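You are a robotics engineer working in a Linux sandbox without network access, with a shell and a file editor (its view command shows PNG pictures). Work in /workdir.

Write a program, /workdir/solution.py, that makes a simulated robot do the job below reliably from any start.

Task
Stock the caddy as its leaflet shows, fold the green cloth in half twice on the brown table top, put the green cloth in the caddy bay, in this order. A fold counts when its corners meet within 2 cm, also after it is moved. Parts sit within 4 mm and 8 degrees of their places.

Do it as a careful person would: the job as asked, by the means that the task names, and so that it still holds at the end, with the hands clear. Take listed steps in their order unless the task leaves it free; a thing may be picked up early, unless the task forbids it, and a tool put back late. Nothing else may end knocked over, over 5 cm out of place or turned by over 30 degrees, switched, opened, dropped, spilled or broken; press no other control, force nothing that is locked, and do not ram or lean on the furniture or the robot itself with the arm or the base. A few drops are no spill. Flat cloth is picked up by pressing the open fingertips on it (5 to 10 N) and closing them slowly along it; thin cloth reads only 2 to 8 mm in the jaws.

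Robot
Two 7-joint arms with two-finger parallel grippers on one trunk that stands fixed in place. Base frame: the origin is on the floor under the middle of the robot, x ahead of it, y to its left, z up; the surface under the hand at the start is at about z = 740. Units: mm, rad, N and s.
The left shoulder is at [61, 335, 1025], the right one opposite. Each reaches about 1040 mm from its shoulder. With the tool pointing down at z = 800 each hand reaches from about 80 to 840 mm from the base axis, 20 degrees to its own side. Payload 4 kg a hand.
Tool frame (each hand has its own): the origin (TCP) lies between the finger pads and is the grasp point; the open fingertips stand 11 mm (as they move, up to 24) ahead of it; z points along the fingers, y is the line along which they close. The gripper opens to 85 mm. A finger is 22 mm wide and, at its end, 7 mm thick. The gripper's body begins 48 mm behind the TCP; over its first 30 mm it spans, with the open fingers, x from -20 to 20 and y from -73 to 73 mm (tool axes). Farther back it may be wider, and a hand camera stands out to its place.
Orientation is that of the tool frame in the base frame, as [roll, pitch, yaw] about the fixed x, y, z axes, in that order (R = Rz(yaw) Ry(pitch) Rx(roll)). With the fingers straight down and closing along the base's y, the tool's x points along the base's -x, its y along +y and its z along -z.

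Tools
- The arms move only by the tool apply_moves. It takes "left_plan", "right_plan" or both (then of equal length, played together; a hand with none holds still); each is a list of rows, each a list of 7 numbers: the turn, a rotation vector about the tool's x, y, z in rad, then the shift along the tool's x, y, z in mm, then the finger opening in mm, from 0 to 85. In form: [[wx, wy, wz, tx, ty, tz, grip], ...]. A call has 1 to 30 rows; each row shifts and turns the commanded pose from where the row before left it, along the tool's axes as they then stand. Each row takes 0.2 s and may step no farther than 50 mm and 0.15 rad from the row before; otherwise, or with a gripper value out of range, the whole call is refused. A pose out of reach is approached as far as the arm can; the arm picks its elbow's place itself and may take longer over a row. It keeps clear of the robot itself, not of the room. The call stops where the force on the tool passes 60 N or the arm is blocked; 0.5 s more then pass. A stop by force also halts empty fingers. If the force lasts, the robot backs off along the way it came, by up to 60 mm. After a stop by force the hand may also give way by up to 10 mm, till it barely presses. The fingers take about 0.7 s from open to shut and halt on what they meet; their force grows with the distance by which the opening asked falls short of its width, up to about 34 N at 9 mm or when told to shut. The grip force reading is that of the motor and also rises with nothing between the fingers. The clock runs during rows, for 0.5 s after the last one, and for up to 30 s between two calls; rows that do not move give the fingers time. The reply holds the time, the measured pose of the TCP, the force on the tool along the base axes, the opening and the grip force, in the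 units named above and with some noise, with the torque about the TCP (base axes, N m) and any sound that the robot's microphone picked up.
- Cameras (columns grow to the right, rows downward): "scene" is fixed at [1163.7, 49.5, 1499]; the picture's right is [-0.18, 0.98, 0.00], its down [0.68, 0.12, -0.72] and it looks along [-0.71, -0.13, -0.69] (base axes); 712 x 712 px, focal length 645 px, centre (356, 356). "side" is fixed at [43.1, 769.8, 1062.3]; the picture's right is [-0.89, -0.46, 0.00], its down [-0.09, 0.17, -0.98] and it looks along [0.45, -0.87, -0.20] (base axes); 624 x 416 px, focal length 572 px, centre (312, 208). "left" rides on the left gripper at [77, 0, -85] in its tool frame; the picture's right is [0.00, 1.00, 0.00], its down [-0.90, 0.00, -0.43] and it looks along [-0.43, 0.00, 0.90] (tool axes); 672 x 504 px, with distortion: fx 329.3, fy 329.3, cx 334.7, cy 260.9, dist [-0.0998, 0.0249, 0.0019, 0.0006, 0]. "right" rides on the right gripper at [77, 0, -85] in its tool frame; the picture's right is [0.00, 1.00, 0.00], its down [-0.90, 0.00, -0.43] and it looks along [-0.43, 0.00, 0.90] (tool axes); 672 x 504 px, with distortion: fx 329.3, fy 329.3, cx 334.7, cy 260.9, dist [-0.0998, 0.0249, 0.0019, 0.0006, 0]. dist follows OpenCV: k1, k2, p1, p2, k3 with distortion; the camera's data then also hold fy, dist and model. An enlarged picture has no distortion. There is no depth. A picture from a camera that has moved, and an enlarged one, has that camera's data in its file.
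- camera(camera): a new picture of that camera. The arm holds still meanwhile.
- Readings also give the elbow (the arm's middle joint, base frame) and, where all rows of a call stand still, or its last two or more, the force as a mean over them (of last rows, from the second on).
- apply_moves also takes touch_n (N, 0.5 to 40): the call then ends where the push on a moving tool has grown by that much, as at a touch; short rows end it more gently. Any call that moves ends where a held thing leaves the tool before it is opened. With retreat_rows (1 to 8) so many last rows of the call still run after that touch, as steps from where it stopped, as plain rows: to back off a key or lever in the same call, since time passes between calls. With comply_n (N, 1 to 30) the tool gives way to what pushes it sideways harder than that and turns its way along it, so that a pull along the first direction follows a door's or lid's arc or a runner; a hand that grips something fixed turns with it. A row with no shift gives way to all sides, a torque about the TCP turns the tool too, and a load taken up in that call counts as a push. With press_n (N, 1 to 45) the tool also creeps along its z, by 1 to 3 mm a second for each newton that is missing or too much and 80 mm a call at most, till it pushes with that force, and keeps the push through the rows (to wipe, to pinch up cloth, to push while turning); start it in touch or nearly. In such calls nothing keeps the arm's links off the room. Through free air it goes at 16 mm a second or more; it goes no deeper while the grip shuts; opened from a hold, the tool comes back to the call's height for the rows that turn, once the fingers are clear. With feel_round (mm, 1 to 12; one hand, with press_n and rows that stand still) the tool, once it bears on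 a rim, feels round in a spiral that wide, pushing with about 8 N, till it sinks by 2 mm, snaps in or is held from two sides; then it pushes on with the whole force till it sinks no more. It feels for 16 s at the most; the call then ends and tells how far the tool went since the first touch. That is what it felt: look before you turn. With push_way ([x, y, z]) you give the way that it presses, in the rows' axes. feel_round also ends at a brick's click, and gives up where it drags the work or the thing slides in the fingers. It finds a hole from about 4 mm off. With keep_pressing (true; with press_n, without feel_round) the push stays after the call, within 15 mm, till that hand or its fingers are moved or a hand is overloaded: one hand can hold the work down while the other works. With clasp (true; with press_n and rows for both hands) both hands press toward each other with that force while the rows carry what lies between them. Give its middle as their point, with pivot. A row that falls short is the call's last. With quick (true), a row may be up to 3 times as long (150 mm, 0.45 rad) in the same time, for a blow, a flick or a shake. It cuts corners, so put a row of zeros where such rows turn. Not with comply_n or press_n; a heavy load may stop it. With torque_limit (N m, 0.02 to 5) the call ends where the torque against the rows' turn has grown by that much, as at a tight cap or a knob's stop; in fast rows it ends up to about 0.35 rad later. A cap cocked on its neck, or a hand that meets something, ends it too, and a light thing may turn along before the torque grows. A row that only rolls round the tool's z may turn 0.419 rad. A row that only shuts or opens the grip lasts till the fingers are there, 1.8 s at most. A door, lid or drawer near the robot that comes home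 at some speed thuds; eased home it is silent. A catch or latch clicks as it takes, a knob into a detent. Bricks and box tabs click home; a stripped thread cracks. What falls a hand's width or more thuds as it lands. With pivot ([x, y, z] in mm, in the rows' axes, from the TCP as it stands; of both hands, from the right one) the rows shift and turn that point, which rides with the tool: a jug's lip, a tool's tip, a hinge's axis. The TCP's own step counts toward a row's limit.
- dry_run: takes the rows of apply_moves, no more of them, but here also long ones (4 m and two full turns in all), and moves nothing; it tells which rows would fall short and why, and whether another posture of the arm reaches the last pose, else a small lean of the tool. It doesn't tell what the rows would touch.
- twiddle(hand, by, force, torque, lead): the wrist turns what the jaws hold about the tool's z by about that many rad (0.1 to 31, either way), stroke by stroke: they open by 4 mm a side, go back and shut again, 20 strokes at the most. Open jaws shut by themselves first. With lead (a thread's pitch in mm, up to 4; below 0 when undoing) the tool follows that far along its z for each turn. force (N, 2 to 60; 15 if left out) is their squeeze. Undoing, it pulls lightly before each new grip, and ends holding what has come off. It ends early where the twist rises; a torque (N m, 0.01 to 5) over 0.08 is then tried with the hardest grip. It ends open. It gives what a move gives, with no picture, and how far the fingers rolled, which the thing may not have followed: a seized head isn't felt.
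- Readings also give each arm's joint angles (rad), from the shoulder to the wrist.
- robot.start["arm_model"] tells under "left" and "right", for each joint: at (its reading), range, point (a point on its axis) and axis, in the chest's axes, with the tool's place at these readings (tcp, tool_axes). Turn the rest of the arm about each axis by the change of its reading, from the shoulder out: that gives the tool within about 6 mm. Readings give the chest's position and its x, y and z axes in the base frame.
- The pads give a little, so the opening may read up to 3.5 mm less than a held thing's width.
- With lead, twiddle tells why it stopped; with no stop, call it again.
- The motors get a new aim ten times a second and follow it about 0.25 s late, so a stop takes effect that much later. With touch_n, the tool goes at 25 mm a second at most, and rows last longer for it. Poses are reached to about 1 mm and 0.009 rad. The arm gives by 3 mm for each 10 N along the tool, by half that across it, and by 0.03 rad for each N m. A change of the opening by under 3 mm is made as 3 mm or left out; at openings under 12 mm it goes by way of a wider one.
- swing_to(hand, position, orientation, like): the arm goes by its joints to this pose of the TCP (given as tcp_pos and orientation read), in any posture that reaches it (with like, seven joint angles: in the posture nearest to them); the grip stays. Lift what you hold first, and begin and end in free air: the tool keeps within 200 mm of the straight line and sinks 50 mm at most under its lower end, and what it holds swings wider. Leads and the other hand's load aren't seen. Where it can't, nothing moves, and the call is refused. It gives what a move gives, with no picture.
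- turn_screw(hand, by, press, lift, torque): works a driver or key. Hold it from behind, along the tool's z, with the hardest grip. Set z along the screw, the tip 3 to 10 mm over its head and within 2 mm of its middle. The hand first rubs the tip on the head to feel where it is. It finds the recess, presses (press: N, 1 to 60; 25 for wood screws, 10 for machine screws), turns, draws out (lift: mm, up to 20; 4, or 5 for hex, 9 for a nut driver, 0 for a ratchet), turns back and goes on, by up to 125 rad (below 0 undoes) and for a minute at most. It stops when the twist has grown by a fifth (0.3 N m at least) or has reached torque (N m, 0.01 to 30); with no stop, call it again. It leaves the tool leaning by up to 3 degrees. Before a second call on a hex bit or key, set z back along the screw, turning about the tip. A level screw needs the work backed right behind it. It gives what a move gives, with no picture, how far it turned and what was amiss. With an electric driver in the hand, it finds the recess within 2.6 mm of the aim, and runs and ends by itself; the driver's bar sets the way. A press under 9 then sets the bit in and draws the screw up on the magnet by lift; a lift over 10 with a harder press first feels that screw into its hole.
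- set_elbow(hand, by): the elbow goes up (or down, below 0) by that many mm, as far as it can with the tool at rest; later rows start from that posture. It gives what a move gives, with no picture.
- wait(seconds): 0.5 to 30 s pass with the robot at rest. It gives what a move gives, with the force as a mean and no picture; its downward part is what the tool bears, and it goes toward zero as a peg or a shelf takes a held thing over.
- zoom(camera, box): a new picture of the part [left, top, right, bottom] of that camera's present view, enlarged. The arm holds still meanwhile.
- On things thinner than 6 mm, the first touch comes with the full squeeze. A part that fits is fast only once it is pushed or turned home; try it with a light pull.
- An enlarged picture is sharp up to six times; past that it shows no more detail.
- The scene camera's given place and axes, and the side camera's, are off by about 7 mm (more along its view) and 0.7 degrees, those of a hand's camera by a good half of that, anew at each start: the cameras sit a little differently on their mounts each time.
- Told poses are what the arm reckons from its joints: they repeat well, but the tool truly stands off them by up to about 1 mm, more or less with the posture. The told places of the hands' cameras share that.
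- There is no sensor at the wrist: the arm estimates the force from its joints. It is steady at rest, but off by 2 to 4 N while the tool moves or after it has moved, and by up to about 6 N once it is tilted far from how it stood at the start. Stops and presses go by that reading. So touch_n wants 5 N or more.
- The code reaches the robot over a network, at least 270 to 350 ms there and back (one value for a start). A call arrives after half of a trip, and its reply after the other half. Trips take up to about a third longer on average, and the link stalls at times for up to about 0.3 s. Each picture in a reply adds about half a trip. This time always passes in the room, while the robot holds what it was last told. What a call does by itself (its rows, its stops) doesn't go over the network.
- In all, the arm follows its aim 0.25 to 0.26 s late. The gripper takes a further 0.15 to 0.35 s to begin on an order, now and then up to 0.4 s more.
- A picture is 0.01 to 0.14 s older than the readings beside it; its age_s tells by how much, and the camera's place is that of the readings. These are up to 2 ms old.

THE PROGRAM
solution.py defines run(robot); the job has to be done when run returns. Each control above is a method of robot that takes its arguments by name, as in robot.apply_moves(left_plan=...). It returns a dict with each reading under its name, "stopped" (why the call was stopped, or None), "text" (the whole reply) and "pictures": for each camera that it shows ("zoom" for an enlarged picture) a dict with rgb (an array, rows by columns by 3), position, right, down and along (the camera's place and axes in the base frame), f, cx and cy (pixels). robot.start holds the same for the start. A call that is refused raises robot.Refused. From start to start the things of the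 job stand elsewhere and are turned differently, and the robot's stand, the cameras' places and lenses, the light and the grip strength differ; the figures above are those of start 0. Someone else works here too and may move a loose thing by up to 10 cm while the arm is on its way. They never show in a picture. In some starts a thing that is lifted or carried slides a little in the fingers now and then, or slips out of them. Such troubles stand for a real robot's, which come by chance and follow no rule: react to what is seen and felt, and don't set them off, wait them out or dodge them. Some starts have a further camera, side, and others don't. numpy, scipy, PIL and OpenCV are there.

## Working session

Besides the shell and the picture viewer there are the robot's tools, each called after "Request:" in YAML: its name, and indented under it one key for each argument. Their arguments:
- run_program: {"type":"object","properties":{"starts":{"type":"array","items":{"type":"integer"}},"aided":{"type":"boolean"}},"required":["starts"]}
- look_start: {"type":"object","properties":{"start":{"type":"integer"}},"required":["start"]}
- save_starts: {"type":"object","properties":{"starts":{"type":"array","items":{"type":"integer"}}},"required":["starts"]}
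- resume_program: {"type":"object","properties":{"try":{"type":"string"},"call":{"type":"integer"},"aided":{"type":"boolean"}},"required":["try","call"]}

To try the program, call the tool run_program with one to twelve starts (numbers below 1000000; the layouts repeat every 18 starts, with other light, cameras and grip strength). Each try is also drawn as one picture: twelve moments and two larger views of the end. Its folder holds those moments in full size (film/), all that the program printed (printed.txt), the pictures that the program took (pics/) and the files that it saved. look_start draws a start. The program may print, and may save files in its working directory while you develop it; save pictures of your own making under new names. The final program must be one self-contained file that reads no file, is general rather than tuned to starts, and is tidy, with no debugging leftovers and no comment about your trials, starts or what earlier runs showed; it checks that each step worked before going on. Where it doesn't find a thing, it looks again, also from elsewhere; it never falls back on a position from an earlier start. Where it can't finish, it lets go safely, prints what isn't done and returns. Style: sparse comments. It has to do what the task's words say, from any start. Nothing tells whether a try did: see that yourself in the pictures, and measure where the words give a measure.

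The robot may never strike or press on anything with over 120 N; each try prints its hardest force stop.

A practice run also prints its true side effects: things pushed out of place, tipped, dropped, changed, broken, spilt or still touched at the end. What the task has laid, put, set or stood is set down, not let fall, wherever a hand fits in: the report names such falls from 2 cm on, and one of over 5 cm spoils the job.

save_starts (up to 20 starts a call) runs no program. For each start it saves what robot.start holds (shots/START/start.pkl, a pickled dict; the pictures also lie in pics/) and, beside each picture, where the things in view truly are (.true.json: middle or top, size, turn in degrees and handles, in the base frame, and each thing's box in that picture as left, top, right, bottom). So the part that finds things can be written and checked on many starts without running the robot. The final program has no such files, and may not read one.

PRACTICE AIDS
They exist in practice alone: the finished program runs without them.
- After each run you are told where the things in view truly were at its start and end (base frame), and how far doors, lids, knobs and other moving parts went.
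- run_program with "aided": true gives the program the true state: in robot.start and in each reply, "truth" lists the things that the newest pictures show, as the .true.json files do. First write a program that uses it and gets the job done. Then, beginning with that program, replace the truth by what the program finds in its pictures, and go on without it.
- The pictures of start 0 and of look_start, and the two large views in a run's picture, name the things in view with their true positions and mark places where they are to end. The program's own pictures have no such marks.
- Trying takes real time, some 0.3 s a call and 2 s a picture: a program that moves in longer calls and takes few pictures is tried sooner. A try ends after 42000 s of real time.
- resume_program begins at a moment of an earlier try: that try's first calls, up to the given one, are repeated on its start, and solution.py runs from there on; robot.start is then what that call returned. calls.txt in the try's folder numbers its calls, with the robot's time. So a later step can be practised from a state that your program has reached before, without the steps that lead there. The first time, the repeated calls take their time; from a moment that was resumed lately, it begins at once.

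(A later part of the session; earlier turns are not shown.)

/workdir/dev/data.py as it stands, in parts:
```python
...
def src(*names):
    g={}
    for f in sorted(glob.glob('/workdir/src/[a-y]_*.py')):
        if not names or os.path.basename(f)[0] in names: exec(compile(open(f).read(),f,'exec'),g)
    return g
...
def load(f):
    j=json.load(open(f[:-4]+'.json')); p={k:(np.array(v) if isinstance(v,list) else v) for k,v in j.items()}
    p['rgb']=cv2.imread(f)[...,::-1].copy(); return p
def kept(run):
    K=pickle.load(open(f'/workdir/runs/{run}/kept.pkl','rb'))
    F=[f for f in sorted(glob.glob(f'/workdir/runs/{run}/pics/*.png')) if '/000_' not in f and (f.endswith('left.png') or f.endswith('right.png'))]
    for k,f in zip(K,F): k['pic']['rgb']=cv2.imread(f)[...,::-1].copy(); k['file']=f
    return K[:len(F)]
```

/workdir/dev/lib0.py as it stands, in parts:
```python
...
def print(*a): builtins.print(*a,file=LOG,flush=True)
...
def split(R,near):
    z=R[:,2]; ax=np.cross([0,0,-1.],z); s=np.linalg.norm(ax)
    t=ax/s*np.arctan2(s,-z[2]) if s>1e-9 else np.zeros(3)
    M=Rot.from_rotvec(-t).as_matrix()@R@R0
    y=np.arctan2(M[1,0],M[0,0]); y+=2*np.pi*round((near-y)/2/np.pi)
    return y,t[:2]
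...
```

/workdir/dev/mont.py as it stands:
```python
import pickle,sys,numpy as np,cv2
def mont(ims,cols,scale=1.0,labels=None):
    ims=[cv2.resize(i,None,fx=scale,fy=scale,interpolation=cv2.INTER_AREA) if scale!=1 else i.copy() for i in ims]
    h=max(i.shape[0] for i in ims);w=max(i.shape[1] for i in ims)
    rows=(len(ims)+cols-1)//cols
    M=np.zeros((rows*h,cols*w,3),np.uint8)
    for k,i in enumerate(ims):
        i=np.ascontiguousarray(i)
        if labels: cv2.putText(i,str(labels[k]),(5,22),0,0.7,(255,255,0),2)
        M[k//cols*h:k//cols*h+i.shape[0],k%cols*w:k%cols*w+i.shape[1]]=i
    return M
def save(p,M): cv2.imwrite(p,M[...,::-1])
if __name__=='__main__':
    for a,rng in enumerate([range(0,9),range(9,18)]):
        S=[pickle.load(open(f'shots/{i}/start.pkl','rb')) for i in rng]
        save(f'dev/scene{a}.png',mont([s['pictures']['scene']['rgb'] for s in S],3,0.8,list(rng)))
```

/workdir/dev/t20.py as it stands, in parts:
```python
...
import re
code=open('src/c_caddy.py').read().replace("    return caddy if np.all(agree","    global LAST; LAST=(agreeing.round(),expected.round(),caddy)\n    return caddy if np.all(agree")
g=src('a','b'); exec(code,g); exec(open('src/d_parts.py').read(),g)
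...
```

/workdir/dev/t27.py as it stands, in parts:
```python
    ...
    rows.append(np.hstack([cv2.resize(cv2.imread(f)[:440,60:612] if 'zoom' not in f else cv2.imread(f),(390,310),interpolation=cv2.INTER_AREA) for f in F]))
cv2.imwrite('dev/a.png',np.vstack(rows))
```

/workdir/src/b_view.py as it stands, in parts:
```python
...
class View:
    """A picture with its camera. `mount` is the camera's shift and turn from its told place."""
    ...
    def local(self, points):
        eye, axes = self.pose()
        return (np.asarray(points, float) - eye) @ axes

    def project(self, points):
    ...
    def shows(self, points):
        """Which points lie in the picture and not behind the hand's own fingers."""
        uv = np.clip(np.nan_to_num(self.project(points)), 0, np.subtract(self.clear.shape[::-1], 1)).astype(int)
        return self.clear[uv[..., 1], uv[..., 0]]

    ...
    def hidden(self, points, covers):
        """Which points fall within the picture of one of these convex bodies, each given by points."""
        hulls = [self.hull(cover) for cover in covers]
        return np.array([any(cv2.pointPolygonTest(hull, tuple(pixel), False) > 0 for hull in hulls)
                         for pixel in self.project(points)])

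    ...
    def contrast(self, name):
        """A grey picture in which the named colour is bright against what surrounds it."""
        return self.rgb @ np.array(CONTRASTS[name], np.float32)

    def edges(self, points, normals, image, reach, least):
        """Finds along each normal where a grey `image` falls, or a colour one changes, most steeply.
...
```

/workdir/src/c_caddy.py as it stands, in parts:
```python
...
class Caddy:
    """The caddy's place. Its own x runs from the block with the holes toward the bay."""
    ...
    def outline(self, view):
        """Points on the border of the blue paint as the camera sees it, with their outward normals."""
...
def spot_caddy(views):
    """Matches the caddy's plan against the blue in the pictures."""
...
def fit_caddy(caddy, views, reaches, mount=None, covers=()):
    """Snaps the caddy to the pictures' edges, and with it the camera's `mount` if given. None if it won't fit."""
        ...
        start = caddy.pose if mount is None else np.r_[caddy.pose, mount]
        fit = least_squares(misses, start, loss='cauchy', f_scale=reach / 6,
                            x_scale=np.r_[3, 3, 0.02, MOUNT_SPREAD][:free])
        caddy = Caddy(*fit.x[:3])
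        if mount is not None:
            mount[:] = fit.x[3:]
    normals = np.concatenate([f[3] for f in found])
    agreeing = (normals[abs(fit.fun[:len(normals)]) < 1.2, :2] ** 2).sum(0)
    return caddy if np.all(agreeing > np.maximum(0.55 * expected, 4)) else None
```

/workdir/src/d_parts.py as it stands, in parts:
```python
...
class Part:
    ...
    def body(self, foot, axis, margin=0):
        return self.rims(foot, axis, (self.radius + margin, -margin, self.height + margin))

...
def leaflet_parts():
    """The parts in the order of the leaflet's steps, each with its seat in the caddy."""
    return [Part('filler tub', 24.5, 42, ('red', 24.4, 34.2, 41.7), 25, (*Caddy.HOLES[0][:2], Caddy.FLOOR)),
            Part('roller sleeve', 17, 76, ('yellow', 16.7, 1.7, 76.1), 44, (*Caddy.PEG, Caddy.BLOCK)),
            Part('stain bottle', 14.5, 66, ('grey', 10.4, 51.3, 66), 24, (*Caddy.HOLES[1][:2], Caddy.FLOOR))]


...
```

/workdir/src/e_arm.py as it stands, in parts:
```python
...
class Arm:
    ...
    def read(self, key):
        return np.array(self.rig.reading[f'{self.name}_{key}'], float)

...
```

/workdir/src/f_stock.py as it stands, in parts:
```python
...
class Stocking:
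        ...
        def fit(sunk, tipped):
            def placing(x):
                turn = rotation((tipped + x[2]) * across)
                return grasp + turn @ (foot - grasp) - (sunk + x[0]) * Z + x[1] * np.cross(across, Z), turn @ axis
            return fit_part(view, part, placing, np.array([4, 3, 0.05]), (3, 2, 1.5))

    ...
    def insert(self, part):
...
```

```bash
cd /workdir && sed '/^stocked/q' runs/022_start167/log.txt | grep -v -E "spot|flat|measure|route" | cut -c1-120 | sed -n '52,130p'; cat dev/data.py; cat > dev/t34.py <<'E'
import sys,glob,pickle; sys.path.insert(0,'dev')
from data import *
from mont import *
g=src(); globals().update(g)
R='runs/022_start169'; K=pickle.load(open(R+'/kept.pkl','rb')); P=sorted(glob.glob(R+'/pics/*_right.png'),key=lambda p:int(p.split('/')[-1].split('_')[0])); print(len(K),len(P))
def view(k):
    pic=dict(K[k]['pic'],rgb=cv2.imread(P[k+len(P)-len(K)])[...,::-1].copy()); return View(pic,K[k]['mount'],K[k]['width'])
cad=Caddy(538,-224,np.radians(1)); cad=fit_caddy(cad,[view(k) for k in (7,8,9)],(14,8,4,3)); print(cad.pose)
v=view(6); tub=leaflet_parts()[0]; foot=np.array(K[6]['truth']['filler tub']['centre'])-tub.height/2*Z
im=v.rgb.astype(np.uint8).copy(); points,normals=cad.outline(v); shown=v.shows(points)&~v.hidden(points,[tub.body(foot,Z,3)])
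hits,sound=v.edges(points,normals,v.contrast('blue'),3,18)
im=cv2.resize(im,None,fx=2,fy=2)
for p,h,s,o,n in zip(points,hits,shown,sound,normals):
    if s: cv2.circle(im,tuple((v.project(h)*2).astype(int)),3,(255,0,0) if not o else (0,255,0) if abs((h-p)@n)<1.2 else (255,255,0),-1)
save('dev/a.png',im)
E
python3 dev/t34.py
```

```text
grip roller sleeve 34.7 32.9 tilt 0.0 yaw 3.4
  in hand [-0.1 -0.   0.1] [-0.2 -0.  -0. ] 0.76 34.7
   held roller pic 66 err [1.1 1.  0.3] tilt 0 t 368.6
  caddy [ 0.2 -0.2  0. ]
  down False [ 0.2 -0.2  0.2] [0.8 0.1 1.8]
  caddy [-0.2 -0.2  0. ]
   sits 0.95 [ 0.2 -0.4 -0.5] roller pic 67 err [ 0.9  0.9 -0.5] tilt 0 t 377.0
  grasp merit 56
grip stain bottle 28.9 33.6 tilt 0.15 yaw 3.14
  caddy None
  grasp merit -23
grip stain bottle 65.9 32.7 tilt -0.5 yaw -1.05
  caddy [-0.2  0.4  0. ]
    lean stain  [-1.   0.   0.1] 0.41 1.41
  grasp merit 20
grip stain bottle 29.2 33.0 tilt 0.0 yaw 3.11
  caddy [-0.1 -0.1  0. ]
  grasp merit 20
grip stain bottle 28.5 32.7 tilt 0.0 yaw -3.05
STOP stopped in row 7 (right hand): the force on the tool changed by as much as was asked; the commanded pose now lies o
  caddy [ 0.  -0.1  0. ]
    lean stain  [ 0.1 -1.   0.1] 0.47 1.47
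  grasp merit 34
grip stain bottle 28.9 33.1 tilt 0.95 yaw -1.49
  caddy [-0.  0.  0.]
  grasp merit 34
grip stain bottle 29.2 32.8 tilt 0.95 yaw -1.48
STOP stopped in row 7 (right hand): the force on the tool changed by as much as was asked; the commanded pose now lies o
  caddy [0.1 0.2 0. ]
  grasp merit 60
grip stain bottle 28.9 33.0 tilt 0.0 yaw 3.4
  in hand [ 0.  -0.  -0.6] [-0.   0.2  0. ] 0.81 28.9
   held stain  pic 110 err [0.8 0.8 0.1] tilt 0 t 616.5
  caddy [ 0.6 -0.1  0. ]
  down False [-0.6  0.5  0.6] [ 0.8 -0.4  2. ]
  caddy [ 0.  -0.1  0. ]
   sits 0.82 [-0.1 -3.2 -6.4] stain  pic 111 err [ 1.2 -2.6 -6.4] tilt 0 t 623.0
  caddy [-0.4  0.3  0. ]
  caddy [ 0.3 -0.1  0. ]
   sits 0.93 [-1.1 -0.3 -3.2] stain  pic 115 err [-0.1  0.6 -3.2] tilt 0 t 640.3
stocked t 640.3 wall 2337
import json,glob,pickle,numpy as np,cv2,sys,os
np.set_printoptions(precision=2,suppress=True,linewidth=200)
sys.path.insert(0,'/workdir/dev')
from mont import mont,save
def src(*names):
    g={}
    for f in sorted(glob.glob('/workdir/src/[a-y]_*.py')):
        if not names or os.path.basename(f)[0] in names: exec(compile(open(f).read(),f,'exec'),g)
    return g
def truth(i):
    T={}
    for f in sorted(glob.glob(f'/workdir/shots/{i}/pics/*.true.json')):
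        for t in json.load(open(f))['things']: T[t['name']]=t
    return T
def start(i): return pickle.load(open(f'/workdir/shots/{i}/start.pkl','rb'))
def load(f):
    j=json.load(open(f[:-4]+'.json')); p={k:(np.array(v) if isinstance(v,list) else v) for k,v in j.items()}
    p['rgb']=cv2.imread(f)[...,::-1].copy(); return p
def kept(run):
    K=pickle.load(open(f'/workdir/runs/{run}/kept.pkl','rb'))
    F=[f for f in sorted(glob.glob(f'/workdir/runs/{run}/pics/*.png')) if '/000_' not in f and (f.endswith('left.png') or f.endswith('right.png'))]
    for k,f in zip(K,F): k['pic']['rgb']=cv2.imread(f)[...,::-1].copy(); k['file']=f
    return K[:len(F)]
378 379
[ 538.15 -223.32    0.02]
```

View /workdir/dev/a.png

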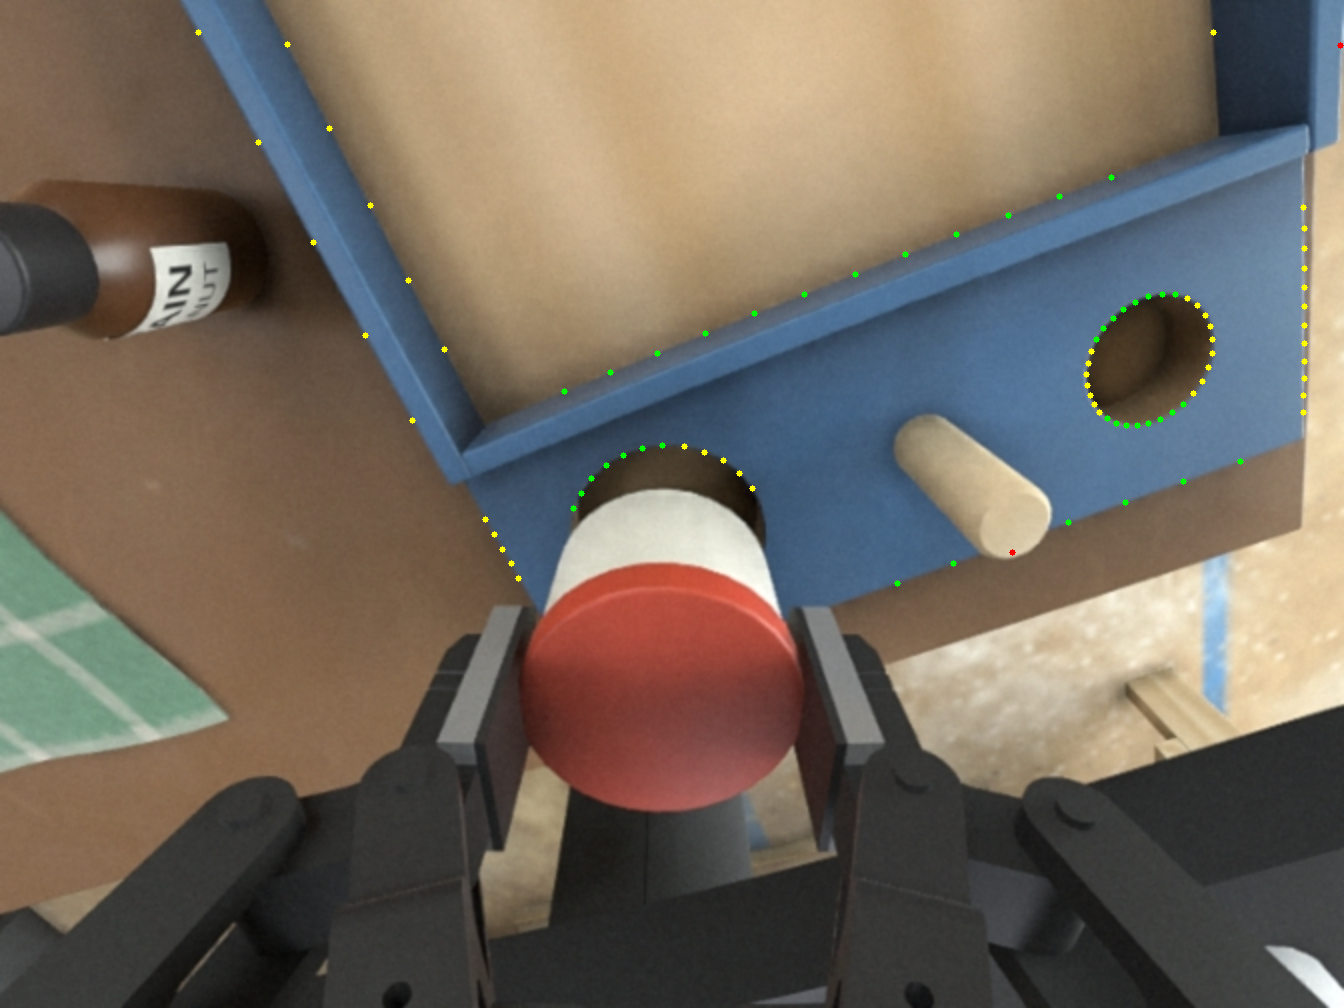

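```bash
cd /workdir && cat > dev/t35.py <<'E'
import sys,glob,pickle; sys.path.insert(0,'dev')
from data import *
g=src(); globals().update(g)
S=np.array([1,1,1,57,57,57])
for run in sorted(glob.glob('runs/022*')):
    K=kept(run[5:])[:12]; m=K[5]['mount'].copy()
    V=[View(k['pic'],m,k['width']) for k in K]
    cad=fit_caddy(spot_caddy(V[:3]),V[:3],(14,8,4,3)); m0=m.copy(); p0=cad.pose
    tub=leaflet_parts()[0]; foot=np.array(K[6]['truth']['filler tub']['centre'])-tub.height/2*Z
    c=fit_caddy(cad,V[:3]+V[6:7],(5,3,2),m,[tub.body(foot,Z,3)])
    print(run[-3:],m0*S,(m-m0)*S,c and (c.pose-p0), p0[:2]-K[0]['truth']['blue caddy']['centre'][:2], [int(k['pos'][2]) for k in K[:3]])
E
python3 dev/t35.py
```

```text
162 [ 0.17  3.55  4.86  0.11 -0.22  0.29] [ 0.22  0.45  0.36  0.08  0.08 -0.3 ] [0.55 0.05 0.01] [-0.82 -0.85] [1055, 1055, 1054]
163 [-3.13  2.73 -0.85 -0.35  0.13  0.1 ] [ 0.12 -1.54 -0.14 -0.23  0.13 -0.36] [ 0.56 -0.08  0.01] [0.73 0.25] [1055, 1055, 1054]
164 [-1.03 -0.42 -1.23  0.   -0.07  0.48] [ 0.36  1.73  0.57  0.25  0.04 -0.24] [0.33 0.07 0.  ] [-0.97 -1.09] [1055, 1054, 1054]
165 [0.01 2.2  2.9  0.12 0.26 0.05] [ 0.59 -0.46  0.15 -0.07 -0.07 -0.01] [-0.17 -0.07 -0.  ] [0.02 0.74] [1055, 1054, 1054]
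166 [ 3.54 -0.96  6.32 -0.17 -0.28  0.05] [-0.02  0.06  0.12  0.02 -0.06  0.22] [-0.33  0.1  -0.  ] [-1.19 -1.16] [1055, 1055, 1055]
167 [ 4.46 -1.28 -4.43 -0.01  0.16  0.  ] [ 1.09 -0.26 -0.2  -0.06 -0.14 -0.  ] [-0.23 -0.09 -0.  ] [-0.07  0.86] [1054, 1055, 1055]
169 [ 1.26 -0.48  2.89  0.05  0.28 -0.02] [-0.88  0.86  0.35  0.14  0.27 -0.46] [ 0.93 -0.05  0.01] [-0.57  0.53] [1054, 1055, 1054]
172 [-3.27  4.61 -5.73 -0.06 -0.05 -0.03] [ 1.39  0.7   0.17  0.1  -0.1  -0.22] [ 0.33 -0.05  0.  ] [-0.85 -0.79] [1054, 1054, 1055]
174 [-5.1   1.7  -3.16 -0.19 -0.39 -0.16] [-0.47  0.81  0.32  0.11  0.02  0.14] [-0.21  0.1  -0.  ] [-0.7   0.43] [1055, 1054, 1055]
177 [ 2.69  0.3   5.39 -0.06 -0.14  0.38] [-0.2   0.69  0.21  0.09  0.11 -0.26] [0.41 0.06 0.  ] [-0.14  1.12] [1055, 1054, 1055]
178 [-3.06 -0.72  4.13  0.1  -0.13  0.6 ] [ 0.43 -0.53 -0.22 -0.09  0.   -0.17] [ 0.25 -0.09  0.  ] [ 0.68 -0.58] [1055, 1055, 1055]
179 [ 0.86 -3.85 -0.77  0.21  0.28  0.11] [ 0.64 -0.2  -0.19 -0.03  0.03 -0.3 ] [ 0.47 -0.14  0.01] [-0.55 -1.62] [1055, 1055, 1053]
```

```bash
cd /workdir && cat > dev/t36.py <<'E'
import sys,glob,pickle; sys.path.insert(0,'dev')
from data import *
t=open('src/c_caddy.py').read().replace("    return caddy if np.all","    print(agreeing,expected,fit.x, np.round(fit.fun[:len(normals)],1)[abs(normals[:,1])>.9])\n    return caddy if np.all")
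g=src(); exec(t,g); globals().update(g)
K=kept('022_start169')[:12]; m=K[5]['mount'].copy()
V=[View(k['pic'],m,k['width']) for k in K]
cad=fit_caddy(spot_caddy(V[:3]),V[:3],(14,8,4,3))
tub=leaflet_parts()[0]; foot=np.array(K[6]['truth']['filler tub']['centre'])-tub.height/2*Z
print(fit_caddy(cad,V[6:7],(5,3,2),covers=[tub.body(foot,Z,3)]))
print(K[6]['pos'],K[6]['pic']['age_s'] if 'age_s' in K[6]['pic'] else None)
E
python3 dev/t36.py | tail -4
```

```text
[41.51 49.49] [42.51 49.49] [ 538.41 -225.14    0.02] [-0.  -0.1  0.  -0.1 -0.2  0.2  0.1  0.1  0.   0.2 -0.4 -0.3 -0.4 -0.5 -0.3 -0.3  0.1 -0.  -0.1 -0.1 -0.  -0.1 -0.2 -0.1 -0.2 -0.1 -0.1 -0.4 -0.1 -0.2 -0.1 -0.  -0.1 -0.   0.1 -0.  -0.3 -0.3 -0.2
 -0.2 -0.3]
<Caddy object at 0x7f3a47585c70>
[ 408.5 -165.4  827.6] 0.037
```

```bash
cd /workdir && cat >> dev/t36.py <<'E'
sl=leaflet_parts()[1]; B=sl.body(np.array([734,-25,740.]),Z,3); print('depth',V[6].local(B)[:,2].min(),V[6].local(B)[:,2].max(),V[6].hidden(cad.outline(V[6])[0],[B]).mean())
E
python3 dev/t36.py | tail -1; grep -n "hull\|hidden" src/*.py; cat src/d_parts.py | sed -n 1,154p
```

```text
depth -3.0698114781966694 88.14720852647783 0.8206521739130435
src/b_view.py:82:    def hull(self, points):
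src/b_view.py:85:    def hidden(self, points, covers):
src/b_view.py:87:        hulls = [self.hull(cover) for cover in covers]
src/b_view.py:88:        return np.array([any(cv2.pointPolygonTest(hull, tuple(pixel), False) > 0 for hull in hulls)
src/c_caddy.py:79:            shown = view.shows(points) & ~view.hidden(points, covers)
src/d_parts.py:85:                shape = view.hull(part.rims(foot, axis))
src/d_parts.py:93:    shape = view.hull(part.rims(foot, axis))[:, 0] - 0.5
src/d_sheet.py:65:        """Near right, far right, far left and near left; NaN for one that is hidden."""
src/d_sheet.py:74:    """The flat cloth's corners, with one that is hidden or rucked up rebuilt from the rest. None if they don't fit."""
src/g_fold.py:104:        raise Mishap('the cloth is partly hidden')
# ---------------------------------------------------------------- the parts

class Part:
    """A round part. Its mark is the cylinder (colour, radius, from and to what height) by which it is seen."""

    def __init__(self, name, radius, height, mark, hold, seat):
        self.name, self.radius, self.height = name, radius, height
        self.tone, self.mark = mark[0], mark[1:]
        self.mark_middle, self.hold, self.seat = (mark[2] + mark[3]) / 2, hold, seat
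        self.reversible = seat[2] == Caddy.BLOCK
        self.entry = Caddy.PEG_TOP if self.reversible else Caddy.BLOCK
        self.foot, self.axis, self.in_camera, self.seated = None, Z, None, False

    def rims(self, foot, axis, mark=None):
        radius, low, high = mark or self.mark
        a = unit(np.cross(axis, X if abs(axis[0]) < 0.7 else Y))
        rim = radius * ring(48) @ np.array([a, np.cross(axis, a), axis])
        return np.r_[foot + low * axis + rim, foot + high * axis + rim]

    def body(self, foot, axis, margin=0):
        return self.rims(foot, axis, (self.radius + margin, -margin, self.height + margin))

    @property
    def standing(self):
        return self.axis[2] > 0.96


def leaflet_parts():
    """The parts in the order of the leaflet's steps, each with its seat in the caddy."""
    return [Part('filler tub', 24.5, 42, ('red', 24.4, 34.2, 41.7), 25, (*Caddy.HOLES[0][:2], Caddy.FLOOR)),
            Part('roller sleeve', 17, 76, ('yellow', 16.7, 1.7, 76.1), 44, (*Caddy.PEG, Caddy.BLOCK)),
            Part('stain bottle', 14.5, 66, ('grey', 10.4, 51.3, 66), 24, (*Caddy.HOLES[1][:2], Caddy.FLOOR))]


def fit_part(view, part, placing, spread, reaches=(5, 2.5, 1.5)):
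    """Fits the mark's silhouette; placing(x) gives (foot, axis). Gives them and the share of the edge that agrees."""
    ways, axes, x = ring(60), view.pose()[1], np.zeros(len(spread))

    def extremes(x):
        rims = part.rims(*placing(x))
        d = view.local(rims)
        out = d / d[:, 2:] @ ways.T
        return rims[out.argmax(0)], out.max(0), d[:, 2].mean()

    for reach in reaches:
        points, _, depth = extremes(x)
        # The glossy cap has no steady colour of its own: close by, any edge will do.
        image = view.shades if part.tone == 'grey' and reach <= 3 else view.contrast(part.tone)
        hits, sound = view.edges(points, ways @ axes.T, image, reach, 7)
        if sound.sum() < 12:
            return (*placing(x), 0.0)
        d = view.local(hits)
        seen = (d / d[:, 2:] * ways).sum(1)
        fit = least_squares(lambda x: np.r_[((extremes(x)[1] - seen) * depth)[sound], x / spread], x,
                            loss='cauchy', f_scale=reach / 5, x_scale=spread)
        x = fit.x
    agree = (abs(fit.fun[:sound.sum()]) < 0.5 + depth / 500).sum() / max(view.shows(points).sum(), 24)
    return (*placing(x), agree)


def guess_part(view, part, floor, leaning):
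    """Poses (foot, axis) that would explain a blob of the mark's colour: leaning, or else standing or lying."""
    if leaning:
        axes = np.concatenate([np.sin(a) * ring(16) + np.cos(a) * Z for a in (0.35, 0.7, 1.0, 1.3)])
        stances = [(None, z, axes) for z in range(755, 840, 7)]
    else:
        stances = [(level, level + rise, axes) for level in (TABLE, Caddy.FLOOR, Caddy.BLOCK)
                   for rise, axes in ((part.mark_middle, [Z]), (part.radius, ring(36)))]
    mask = cv2.morphologyEx(view.tone(part.tone).astype(np.uint8), cv2.MORPH_OPEN, np.ones((3, 3)))
    for contour in cv2.findContours(mask, cv2.RETR_EXTERNAL, cv2.CHAIN_APPROX_SIMPLE)[0]:
        blob = cv2.convexHull(contour).astype(np.float32) + 0.5
        m = cv2.moments(blob)
        if m['m00'] < 40 or cv2.contourArea(contour) < 0.5 * m['m00']:
            continue
        ray = view.ray([m['m10'] / m['m00'], m['m01'] / m['m00']])
        for level, z, axes in stances:
            mark = view.lift(ray, z)
            borne = max(map(floor, mark + 45 * ring(6))) > TABLE if leaning else floor(mark) == level
            if not (borne and 250 < mark[0] < 1050 and abs(mark[1]) < 750 and view.shows(mark)):
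                continue
            for axis in axes:
                foot = mark - part.mark_middle * axis
                if leaning and not -4 < foot[2] - part.radius * np.hypot(*axis[:2]) - TABLE < 30:
                    continue
                shape = view.hull(part.rims(foot, axis))
                common = cv2.intersectConvexConvex(shape, blob)[0]
                if common > (0.35 if leaning else 0.5) * (cv2.contourArea(shape) + m['m00'] - common):
                    yield foot, axis


def evidence(view, part, foot, axis):
    """How much more of the mark's colour the picture has inside its silhouette than just round it."""
    shape = view.hull(part.rims(foot, axis))[:, 0] - 0.5
    low = np.maximum(shape.min(0).astype(int) - 12, 0)
    high = np.maximum(shape.max(0).astype(int) + 13, 0)
    window = np.s_[low[1]:high[1], low[0]:high[0]]
    clear, colour = view.clear[window], view.tone(part.tone)[window]
    if not clear.any():
        return 0.0
    inside = cv2.fillConvexPoly(np.zeros(clear.shape, np.uint8), ((shape - low) * 16).astype(np.int32), 1, shift=4)
    around = clear & (cv2.dilate(inside, np.ones((17, 17))) > cv2.dilate(inside, np.ones((3, 3))))
    inside = clear & (inside > 0)
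    if not around.any() or inside.sum() <= 0.4 * cv2.contourArea(shape):
        return 0.0
    return float(colour[inside].mean() - 1.5 * colour[around].mean())


def flanks(view, part, foot, axis):
    """How far the picture has an edge along both sides of the body, from 0 to 1."""
    side = unit(np.cross(axis, foot - view.eye))
    line = foot + np.linspace(0.08, 0.7, 12)[:, None] * part.height * axis
    share = 1.0
    for way in (side, -side):
        points = line[:, None] + (part.radius + np.linspace(-2.4, 2.4, 5))[:, None] * way
        shades = view.sample(points, view.shades)
        step = np.linalg.norm(shades[:, 2:] - shades[:, :-2], axis=-1).max(1)
        share *= np.mean(np.clip((step - 3) / 8, 0, 1) * view.shows(points[:, 2]))
    return float(share)


def spot_part(views, part, floor):
    """The pose (foot, axis) on which two pictures from different places agree best, or None."""
    def colour(pose):
        scores = sorted(evidence(view, part, *pose) for view in views)
        return (scores[-1] + 2 * scores[-2]) / 3

    def merit(pose):
        return colour(pose) + np.mean([flanks(view, part, *pose) for view in views])

    def moved(pose, turn, shift=0):
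        axis = rotation(turn) @ pose[1]
        return pose[0] + part.mark_middle * (pose[1] - axis) + shift, axis

    def guesses(leaning):
        return [pose for view in views for pose in guess_part(view, part, floor, leaning)]

    def polished(pose):
        for size, way in product((1, 1, 0.5, 0.5), np.eye(6) * np.repeat([0.12, 3], 3)):
            pose = max((moved(pose, k * way[:3], k * way[3:]) for k in (0, size, -size)), key=merit)
        return pose

    best = max(guesses(False), key=lambda pose: colour(pose) + 0.06 * pose[1][2], default=None)
    if best and not best[1][2]:
        best = max((moved(best, a * Z) for a in np.radians(range(0, 360, 5))), key=merit)
    if best: note('    flat', part.name[:6], best[1], round(colour(best), 2), round(merit(best), 2))  #dev
    if not (best and (colour(best) > 0.62 if best[1][2] else merit(best) > 1.2)):
        likely = [pose for pose in guesses(True) if colour(pose) > 0.15]
        leaning = max(map(polished, sorted(likely, key=merit)[-5:]), key=merit, default=None)
        if leaning: note('    lean', part.name[:6], leaning[1], round(colour(leaning), 2), round(merit(leaning), 2))  #dev
        if leaning and merit(leaning) > 1.1 and leaning[1][2] < 0.96:
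            best = leaning
        elif not best or colour(best) < 0.45 and merit(best) < 1.0:
            return None
    return moved(best, np.pi * Z) if part.reversible and best[1][1] > 0 and best[1][2] < 0.1 else best
```

```bash
cd /workdir && python3 - <<'E'
import sys,glob; sys.path.insert(0,'dev')
from mont import *
ims=[];lab=[]
for s in (162,165,177):
    P=sorted(glob.glob(f'runs/022_start{s}/pics/*.png'))
    for p in P[-5:]:
        im=cv2.imread(p)[...,::-1]; ims.append(cv2.resize(im,(400,400*im.shape[0]//im.shape[1]),interpolation=cv2.INTER_AREA)); lab.append(f'{s} {p.split("/")[-1][:-4]}')
save('dev/a.png',mont(ims,5,1,lab))
E
for s in 162 167 172 174 177 179; do echo == $s; grep -E "^(pile|  slid|fold2|pressed|pushed)" runs/022_start$s/log.txt | cut -c1-130; done
```

```text
== 162
fold2 [[354, 212, 744], [358, 205, 746], [364, 207, 741], [360, 202, 742]] [ 8  6 12  8 12  5] 767.0 0.27 t 233.1 wall 1498
pile 28794 [-19.7 236.6 144.6 222.2 180.6 400.5  20.9 419.2]
  slide 1 44.26413766150546 [-43.   -0.3  -0. ] z 757.5 [-0.5  0.9 -1.1]
pressed [[354, 212, 744], [358, 205, 746], [364, 207, 741], [360, 202, 742]] [ 8  6 12  8 12  5] 767.0 0.27 t 254.6 wall 1583
  slid [ 0.7 -0.8 -3. ] [1.7 0.9 4.5]
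pushed [[303, 211, 723], [301, 205, 733], [310, 209, 728], [307, 203, 729]] [12  7 11 11  9  7] 768.0 0.27 t 260.2 wall 1660
== 167
fold2 [[403, 266, 741], [405, 259, 745], [418, 267, 741], [415, 262, 742]] [ 8  6 13 16 15 11] 772.0 0.27 t 745.3 wall 3287
pile 29520 [-20.6 235.6 142.8 217.6 183.9 401.   19.4 412.7]
  slide 1 41.21991914057133 [-42.9  -0.3  -0. ] z 761.2 [1.8 1.1 0.9]
pressed [[403, 266, 741], [405, 259, 745], [418, 267, 741], [415, 262, 742]] [ 8  6 13 16 15 11] 772.0 0.27 t 768.0 wall 3359
  slid [ 0.5 -0.8 -5.9] [2.9 0.9 5.1]
pushed [[374, 270, 743], [373, 262, 744], [388, 271, 741], [385, 265, 742]] [ 8  7 12 18 14 13] 773.0 0.28 t 773.9 wall 3449
== 172
fold2 [[354, 210, 741], [358, 204, 749], [368, 206, 741], [365, 200, 742]] [11  7 15 13 15 11] 772.0 0.28 t 199.5 wall 1351
pile 29233 [-25.9 241.7 135.8 221.2 183.6 396.4  22.2 422. ]
  slide 1 42.569775442440516 [-40.7  -0.   -0. ] z 760.5 [-0.4  1.2  1.6]
pressed [[354, 210, 741], [358, 204, 749], [368, 206, 741], [365, 200, 742]] [11  7 15 13 15 11] 772.0 0.28 t 221.4 wall 1425
  slid [ 0.7 -0.3 -4.9] [ 2.  -1.   2.3]
pushed [[322, 215, 738], [323, 207, 745], [336, 212, 741], [334, 207, 742]] [11  5 15 14 15 11] 773.0 0.28 t 227.3 wall 1510
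== 174
fold2 [[356, 215, 744], [355, 208, 745], [367, 214, 741], [364, 208, 742]] [ 7  7 11 14 11  9] 773.0 0.28 t 196.6 wall 1376
pile 29465 [-24.7 239.9 136.3 219.4 182.3 399.6  21.7 419.3]
  slide 1 42.54698731704661 [-40.5  -0.2  -0. ] z 761.4 [ 1.2 -0.9  0.5]
pressed [[356, 215, 744], [355, 208, 745], [367, 214, 741], [364, 208, 742]] [ 7  7 11 14 11  9] 773.0 0.28 t 218.0 wall 1449
  slid [ 0.9 -0.1 -5.9] [3.  0.6 4.4]
pushed [[331, 219, 744], [325, 210, 745], [342, 219, 741], [339, 213, 742]] [11  7 10 20 11 15] 774.0 0.28 t 223.7 wall 1535
== 177
fold2 [[361, 272, 743], [366, 267, 750], [367, 267, 741], [364, 262, 742]] [10  6 10  9  8 10] 790.0 0.27 t 218.3 wall 1517
pile 28654 [-23.9 238.9 147.  235.8 184.6 399.2  28.5 421.2]
  slide 1 50.24355064824124 [-45.5  -0.   -0. ] z 758.2 [1.2 1.  0.8]
pressed [[361, 272, 743], [366, 267, 750], [367, 267, 741], [364, 262, 742]] [10  6 10  9  8 10] 790.0 0.27 t 240.6 wall 1604
  slid [ 0.7 -0.3 -3.9] [ 2.9 -1.6  4.6]
pushed [[309, 274, 735], [309, 270, 749], [315, 271, 734], [312, 265, 736]] [15  7 10 16  7 14] 790.0 0.27 t 246.5 wall 1688
== 179
fold2 [[355, 145, 742], [357, 142, 747], [366, 150, 741], [364, 145, 742]] [ 6  5  9 13 12  9] 773.0 0.28 t 192.5 wall 1327
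pile 29121 [-19.4 235.  143.9 217.1 182.9 400.9  23.1 410.8]
  slide 1 45.14708998903384 [-45.4  -0.3  -0. ] z 759.1 [ 0.9 -0.2  0.1]
pressed [[355, 145, 742], [357, 142, 747], [366, 150, 741], [364, 145, 742]] [ 6  5  9 13 12  9] 773.0 0.28 t 214.1 wall 1411
  slid [ 0.6 -0.  -4.8] [ 2.5 -0.4  4.2]
pushed [[308, 150, 734], [307, 146, 740], [317, 155, 734], [314, 149, 736]] [ 7  7  6 15 10  9] 773.0 0.28 t 219.5 wall 1476
```

View /workdir/dev/a.png

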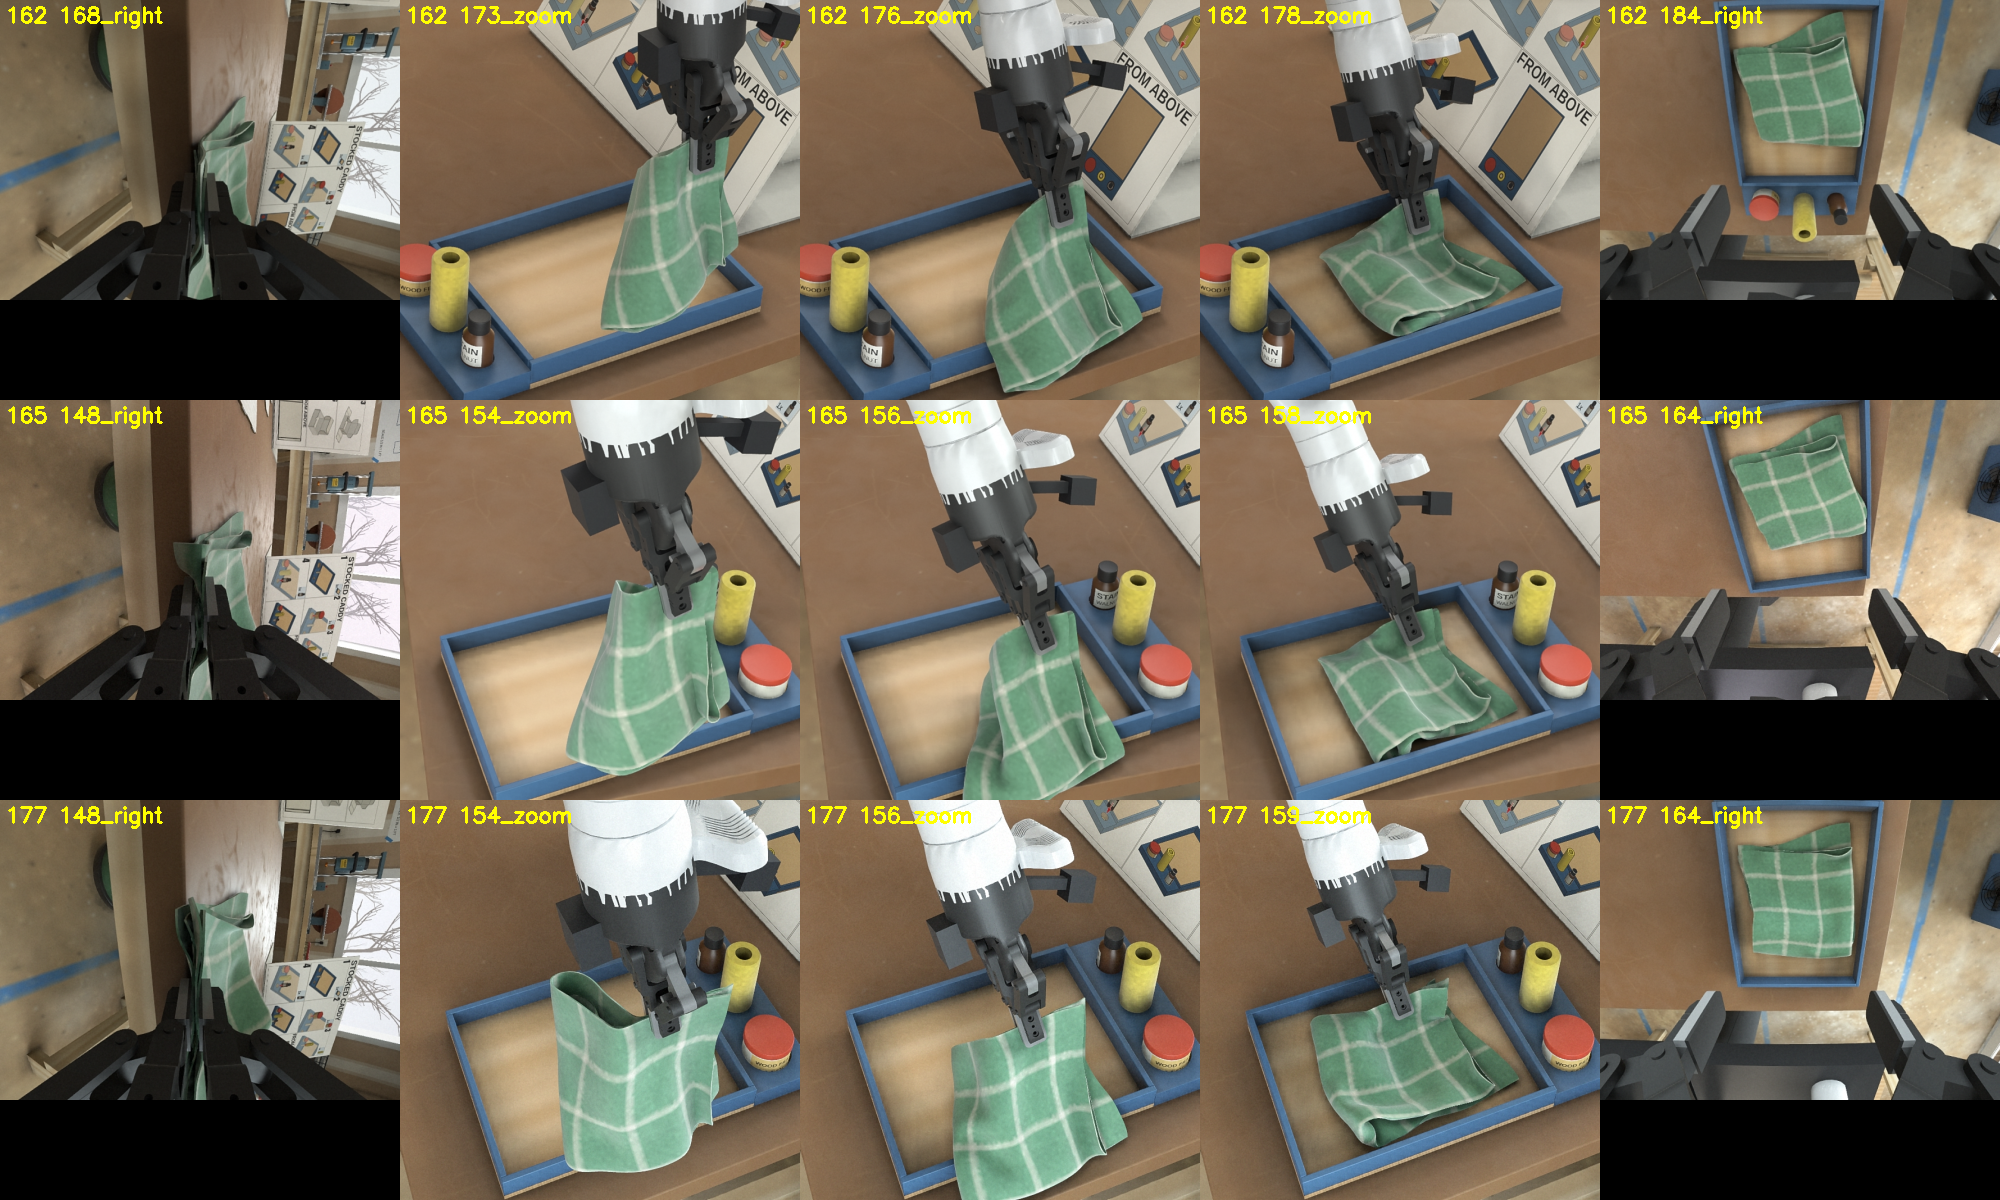

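```bash
cd /workdir && python3 - <<'E'
import glob,re,ast,numpy as np
np.set_printoptions(precision=0,suppress=True,linewidth=200)
for r in sorted(glob.glob('runs/02[0-2]*')+glob.glob('runs/01[89]*')):
    L=open(r+'/log.txt').read().splitlines()
    f=[l for l in L if l.startswith('fold1')]
    if not f: continue
    C=np.array(ast.literal_eval(re.match(r'\w+ (\[\[.*\]\])',f[0])[1]),float)
    a=C[3]-C[0]; a[2]=0; a/=np.linalg.norm(a); i=np.cross(a,[0,0,1]); F=np.array([i,a,[0,0,1]])
    w=[l.split(' w ')[1].split()[0] for l in L if l.startswith('pinch ')][:2]
    F_=[re.search(r'F \[(.*?)\]',l)[1].split()[-1] for l in L if l.startswith('pinch ')][:2]
    z=[re.search(r'\[(.*?)\]',l)[1].split()[-1] for l in L if l.startswith('pinch ')][:2]
    out=[l.split()[1][:3] for l in L if l.startswith('plan')]
    print(r[5:8],int(r.split('start')[1])%18,'R',F@(C[1]-C[0]),'L',F@(C[2]-C[3]),w,F_,z,out)
E
```

```text
020 0 R [ 5.  8. -2.] L [ 2.  7. -1.] ['2.4', '2.4'] ['7.1', '6.8'] ['765.7', '766.2'] ['0.0']
020 1 R [ 2. 10. -2.] L [ 3.  7. -1.] ['2.9', '2.9'] ['7.2', '6.2'] ['765.4', '767.1'] ['0.6']
020 2 R [ 6.  8. -2.] L [ 3.  7. -1.] ['2.5', '2.5'] ['8.1', '6.9'] ['765.4', '765.2'] ['0.0']
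020 4 R [ 6.  9. -2.] L [ 3.  8. -1.] ['2.5', '2.5'] ['7.', '6.7'] ['765.8', '765.7'] ['0.0']
020 5 R [ 5.  8. -2.] L [ 3.  7. -1.] ['2.0', '2.7'] ['7.1', '6.8'] ['766.', '765.4'] ['0.0']
020 6 R [ 6.  8. -2.] L [ 2.  7. -1.] ['2.8', '2.4'] ['7.', '5.8'] ['765.5', '765.1'] ['0.0']
020 8 R [ 5.  8. -2.] L [ 3.  7. -1.] ['2.9', '2.9'] ['6.7', '6.5'] ['765.3', '765.7'] ['0.0']
020 9 R [ 5.  7. -2.] L [ 2.  6. -1.] ['2.5', '2.5'] ['6.6', '7.8'] ['765.2', '765.3'] ['0.0']
020 11 R [ 5.  7. -2.] L [ 3.  6. -1.] ['2.4', '2.4'] ['7.1', '5.8'] ['766.3', '765.'] ['0.0']
020 13 R [ 8.  7. -2.] L [ 2.  6. -1.] ['3.2', '2.9'] ['7.8', '7.1'] ['764.9', '765.2'] ['0.0']
020 14 R [ 6.  8. -2.] L [ 3.  7. -1.] ['2.9', '2.3'] ['7.5', '7.3'] ['765.6', '765.8'] ['0.1']
020 15 R [ 6.  8. -2.] L [ 2.  6. -1.] ['2.4', '2.4'] ['7.', '7.7'] ['765.4', '765.5'] ['0.0']
021 0 R [ 5.  7. -3.] L [ 1.  5. -2.] ['2.9', '2.9'] ['7.1', '6.9'] ['765.5', '765.7'] ['0.0']
021 1 R [ 2.  7. -1.] L [ 2.  4. -1.] ['5.3', '4.1'] ['7.1', '6.9'] ['765.4', '767.1'] ['0.6']
021 2 R [ 4.  9. -1.] L [ 2.  6. -1.] ['2.8', '2.0'] ['6.8', '6.7'] ['765.7', '764.9'] ['0.0']
021 4 R [ 4. 11. -3.] L [ 4.  8. -2.] ['2.4', '3.1'] ['7.2', '6.5'] ['765.1', '765.6'] ['0.0']
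021 5 R [15.  7.  0.] L [ 0. 10. -2.] ['2.5', '2.9'] ['6.4', '6.9'] ['765.7', '766.3'] ['0.0']
021 6 R [ 4.  9. -2.] L [ 2.  6. -1.] ['2.4', '2.9'] ['6.1', '8.'] ['765.5', '765.7'] ['0.0']
021 8 R [ 5.  9. -3.] L [ 2.  6. -1.] ['2.8', '2.5'] ['7.', '7.'] ['765.4', '765.4'] ['0.0']
021 9 R [ 3. 11. -3.] L [ 4.  7. -3.] ['2.4', '2.4'] ['6.6', '6.9'] ['765.6', '764.7'] ['0.0']
021 11 R [ 5.  9. -4.] L [ 2.  6. -1.] ['2.8', '3.2'] ['7.5', '6.9'] ['765.4', '765.5'] ['0.0']
021 13 R [ 4.  8. -4.] L [ 1.  5. -1.] ['2.3', '2.3'] ['7.1', '7.'] ['765.6', '765.5'] ['0.0']
021 14 R [ 3. 10. -2.] L [ 2.  5. -1.] ['2.0', '2.0'] ['6.8', '5.6'] ['765.4', '765.9'] ['0.0']
021 15 R [ 3. 11. -4.] L [10.  6. -7.] ['2.5', '2.8'] ['6.1', '7.3'] ['766.2', '765.3'] ['0.0']
022 0 R [ 7.  6. -2.] L [ 3.  6. -1.] ['2.1', '2.1'] ['6.5', '6.7'] ['765.5', '765.5'] ['0.0']
022 1 R [15.  6.  0.] L [ 2.  1. -1.] ['2.8', '6.0'] ['8.2', '8.9'] ['765.1', '765.9'] ['0.6']
022 2 R [ 4.  8. -1.] L [ 2.  6. -1.] ['2.3', '2.1'] ['7.1', '6.7'] ['765.1', '765.'] ['0.0']
022 3 R [ 5.  8. -3.] L [ 2.  5. -1.] ['2.4', '2.7'] ['8.1', '6.3'] ['764.9', '764.9'] ['0.0']
022 4 R [ 5.  9. -3.] L [ 3.  7. -1.] ['2.7', '2.7'] ['6.3', '6.4'] ['765.5', '765.3'] ['0.0']
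022 5 R [ 3. 10. -1.] L [ 2.  6. -1.] ['2.7', '2.7'] ['5.9', '7.2'] ['765.6', '765.5'] ['0.0']
022 10 R [ 5.  9. -1.] L [ 2.  6. -1.] ['2.4', '2.4'] ['6.6', '6.5'] ['765.6', '765.6'] ['0.0']
022 12 R [ 4.  9. -4.] L [ 2.  5. -1.] ['2.5', '2.5'] ['5.8', '6.1'] ['765.4', '764.9'] ['0.0']
022 15 R [ 4.  8. -3.] L [ 2.  6. -1.] ['3.3', '2.7'] ['6.9', '6.8'] ['765.5', '765.1'] ['0.0']
022 16 R [ 5.  7. -4.] L [ 1.  7. -2.] ['4.5', '3.6'] ['6.7', '7.1'] ['765.6', '765.6'] ['0.0']
022 17 R [ 4.  9. -3.] L [ 2.  6. -1.] ['2.4', '2.7'] ['6.3', '6.9'] ['765.3', '765.2'] ['0.0']
```

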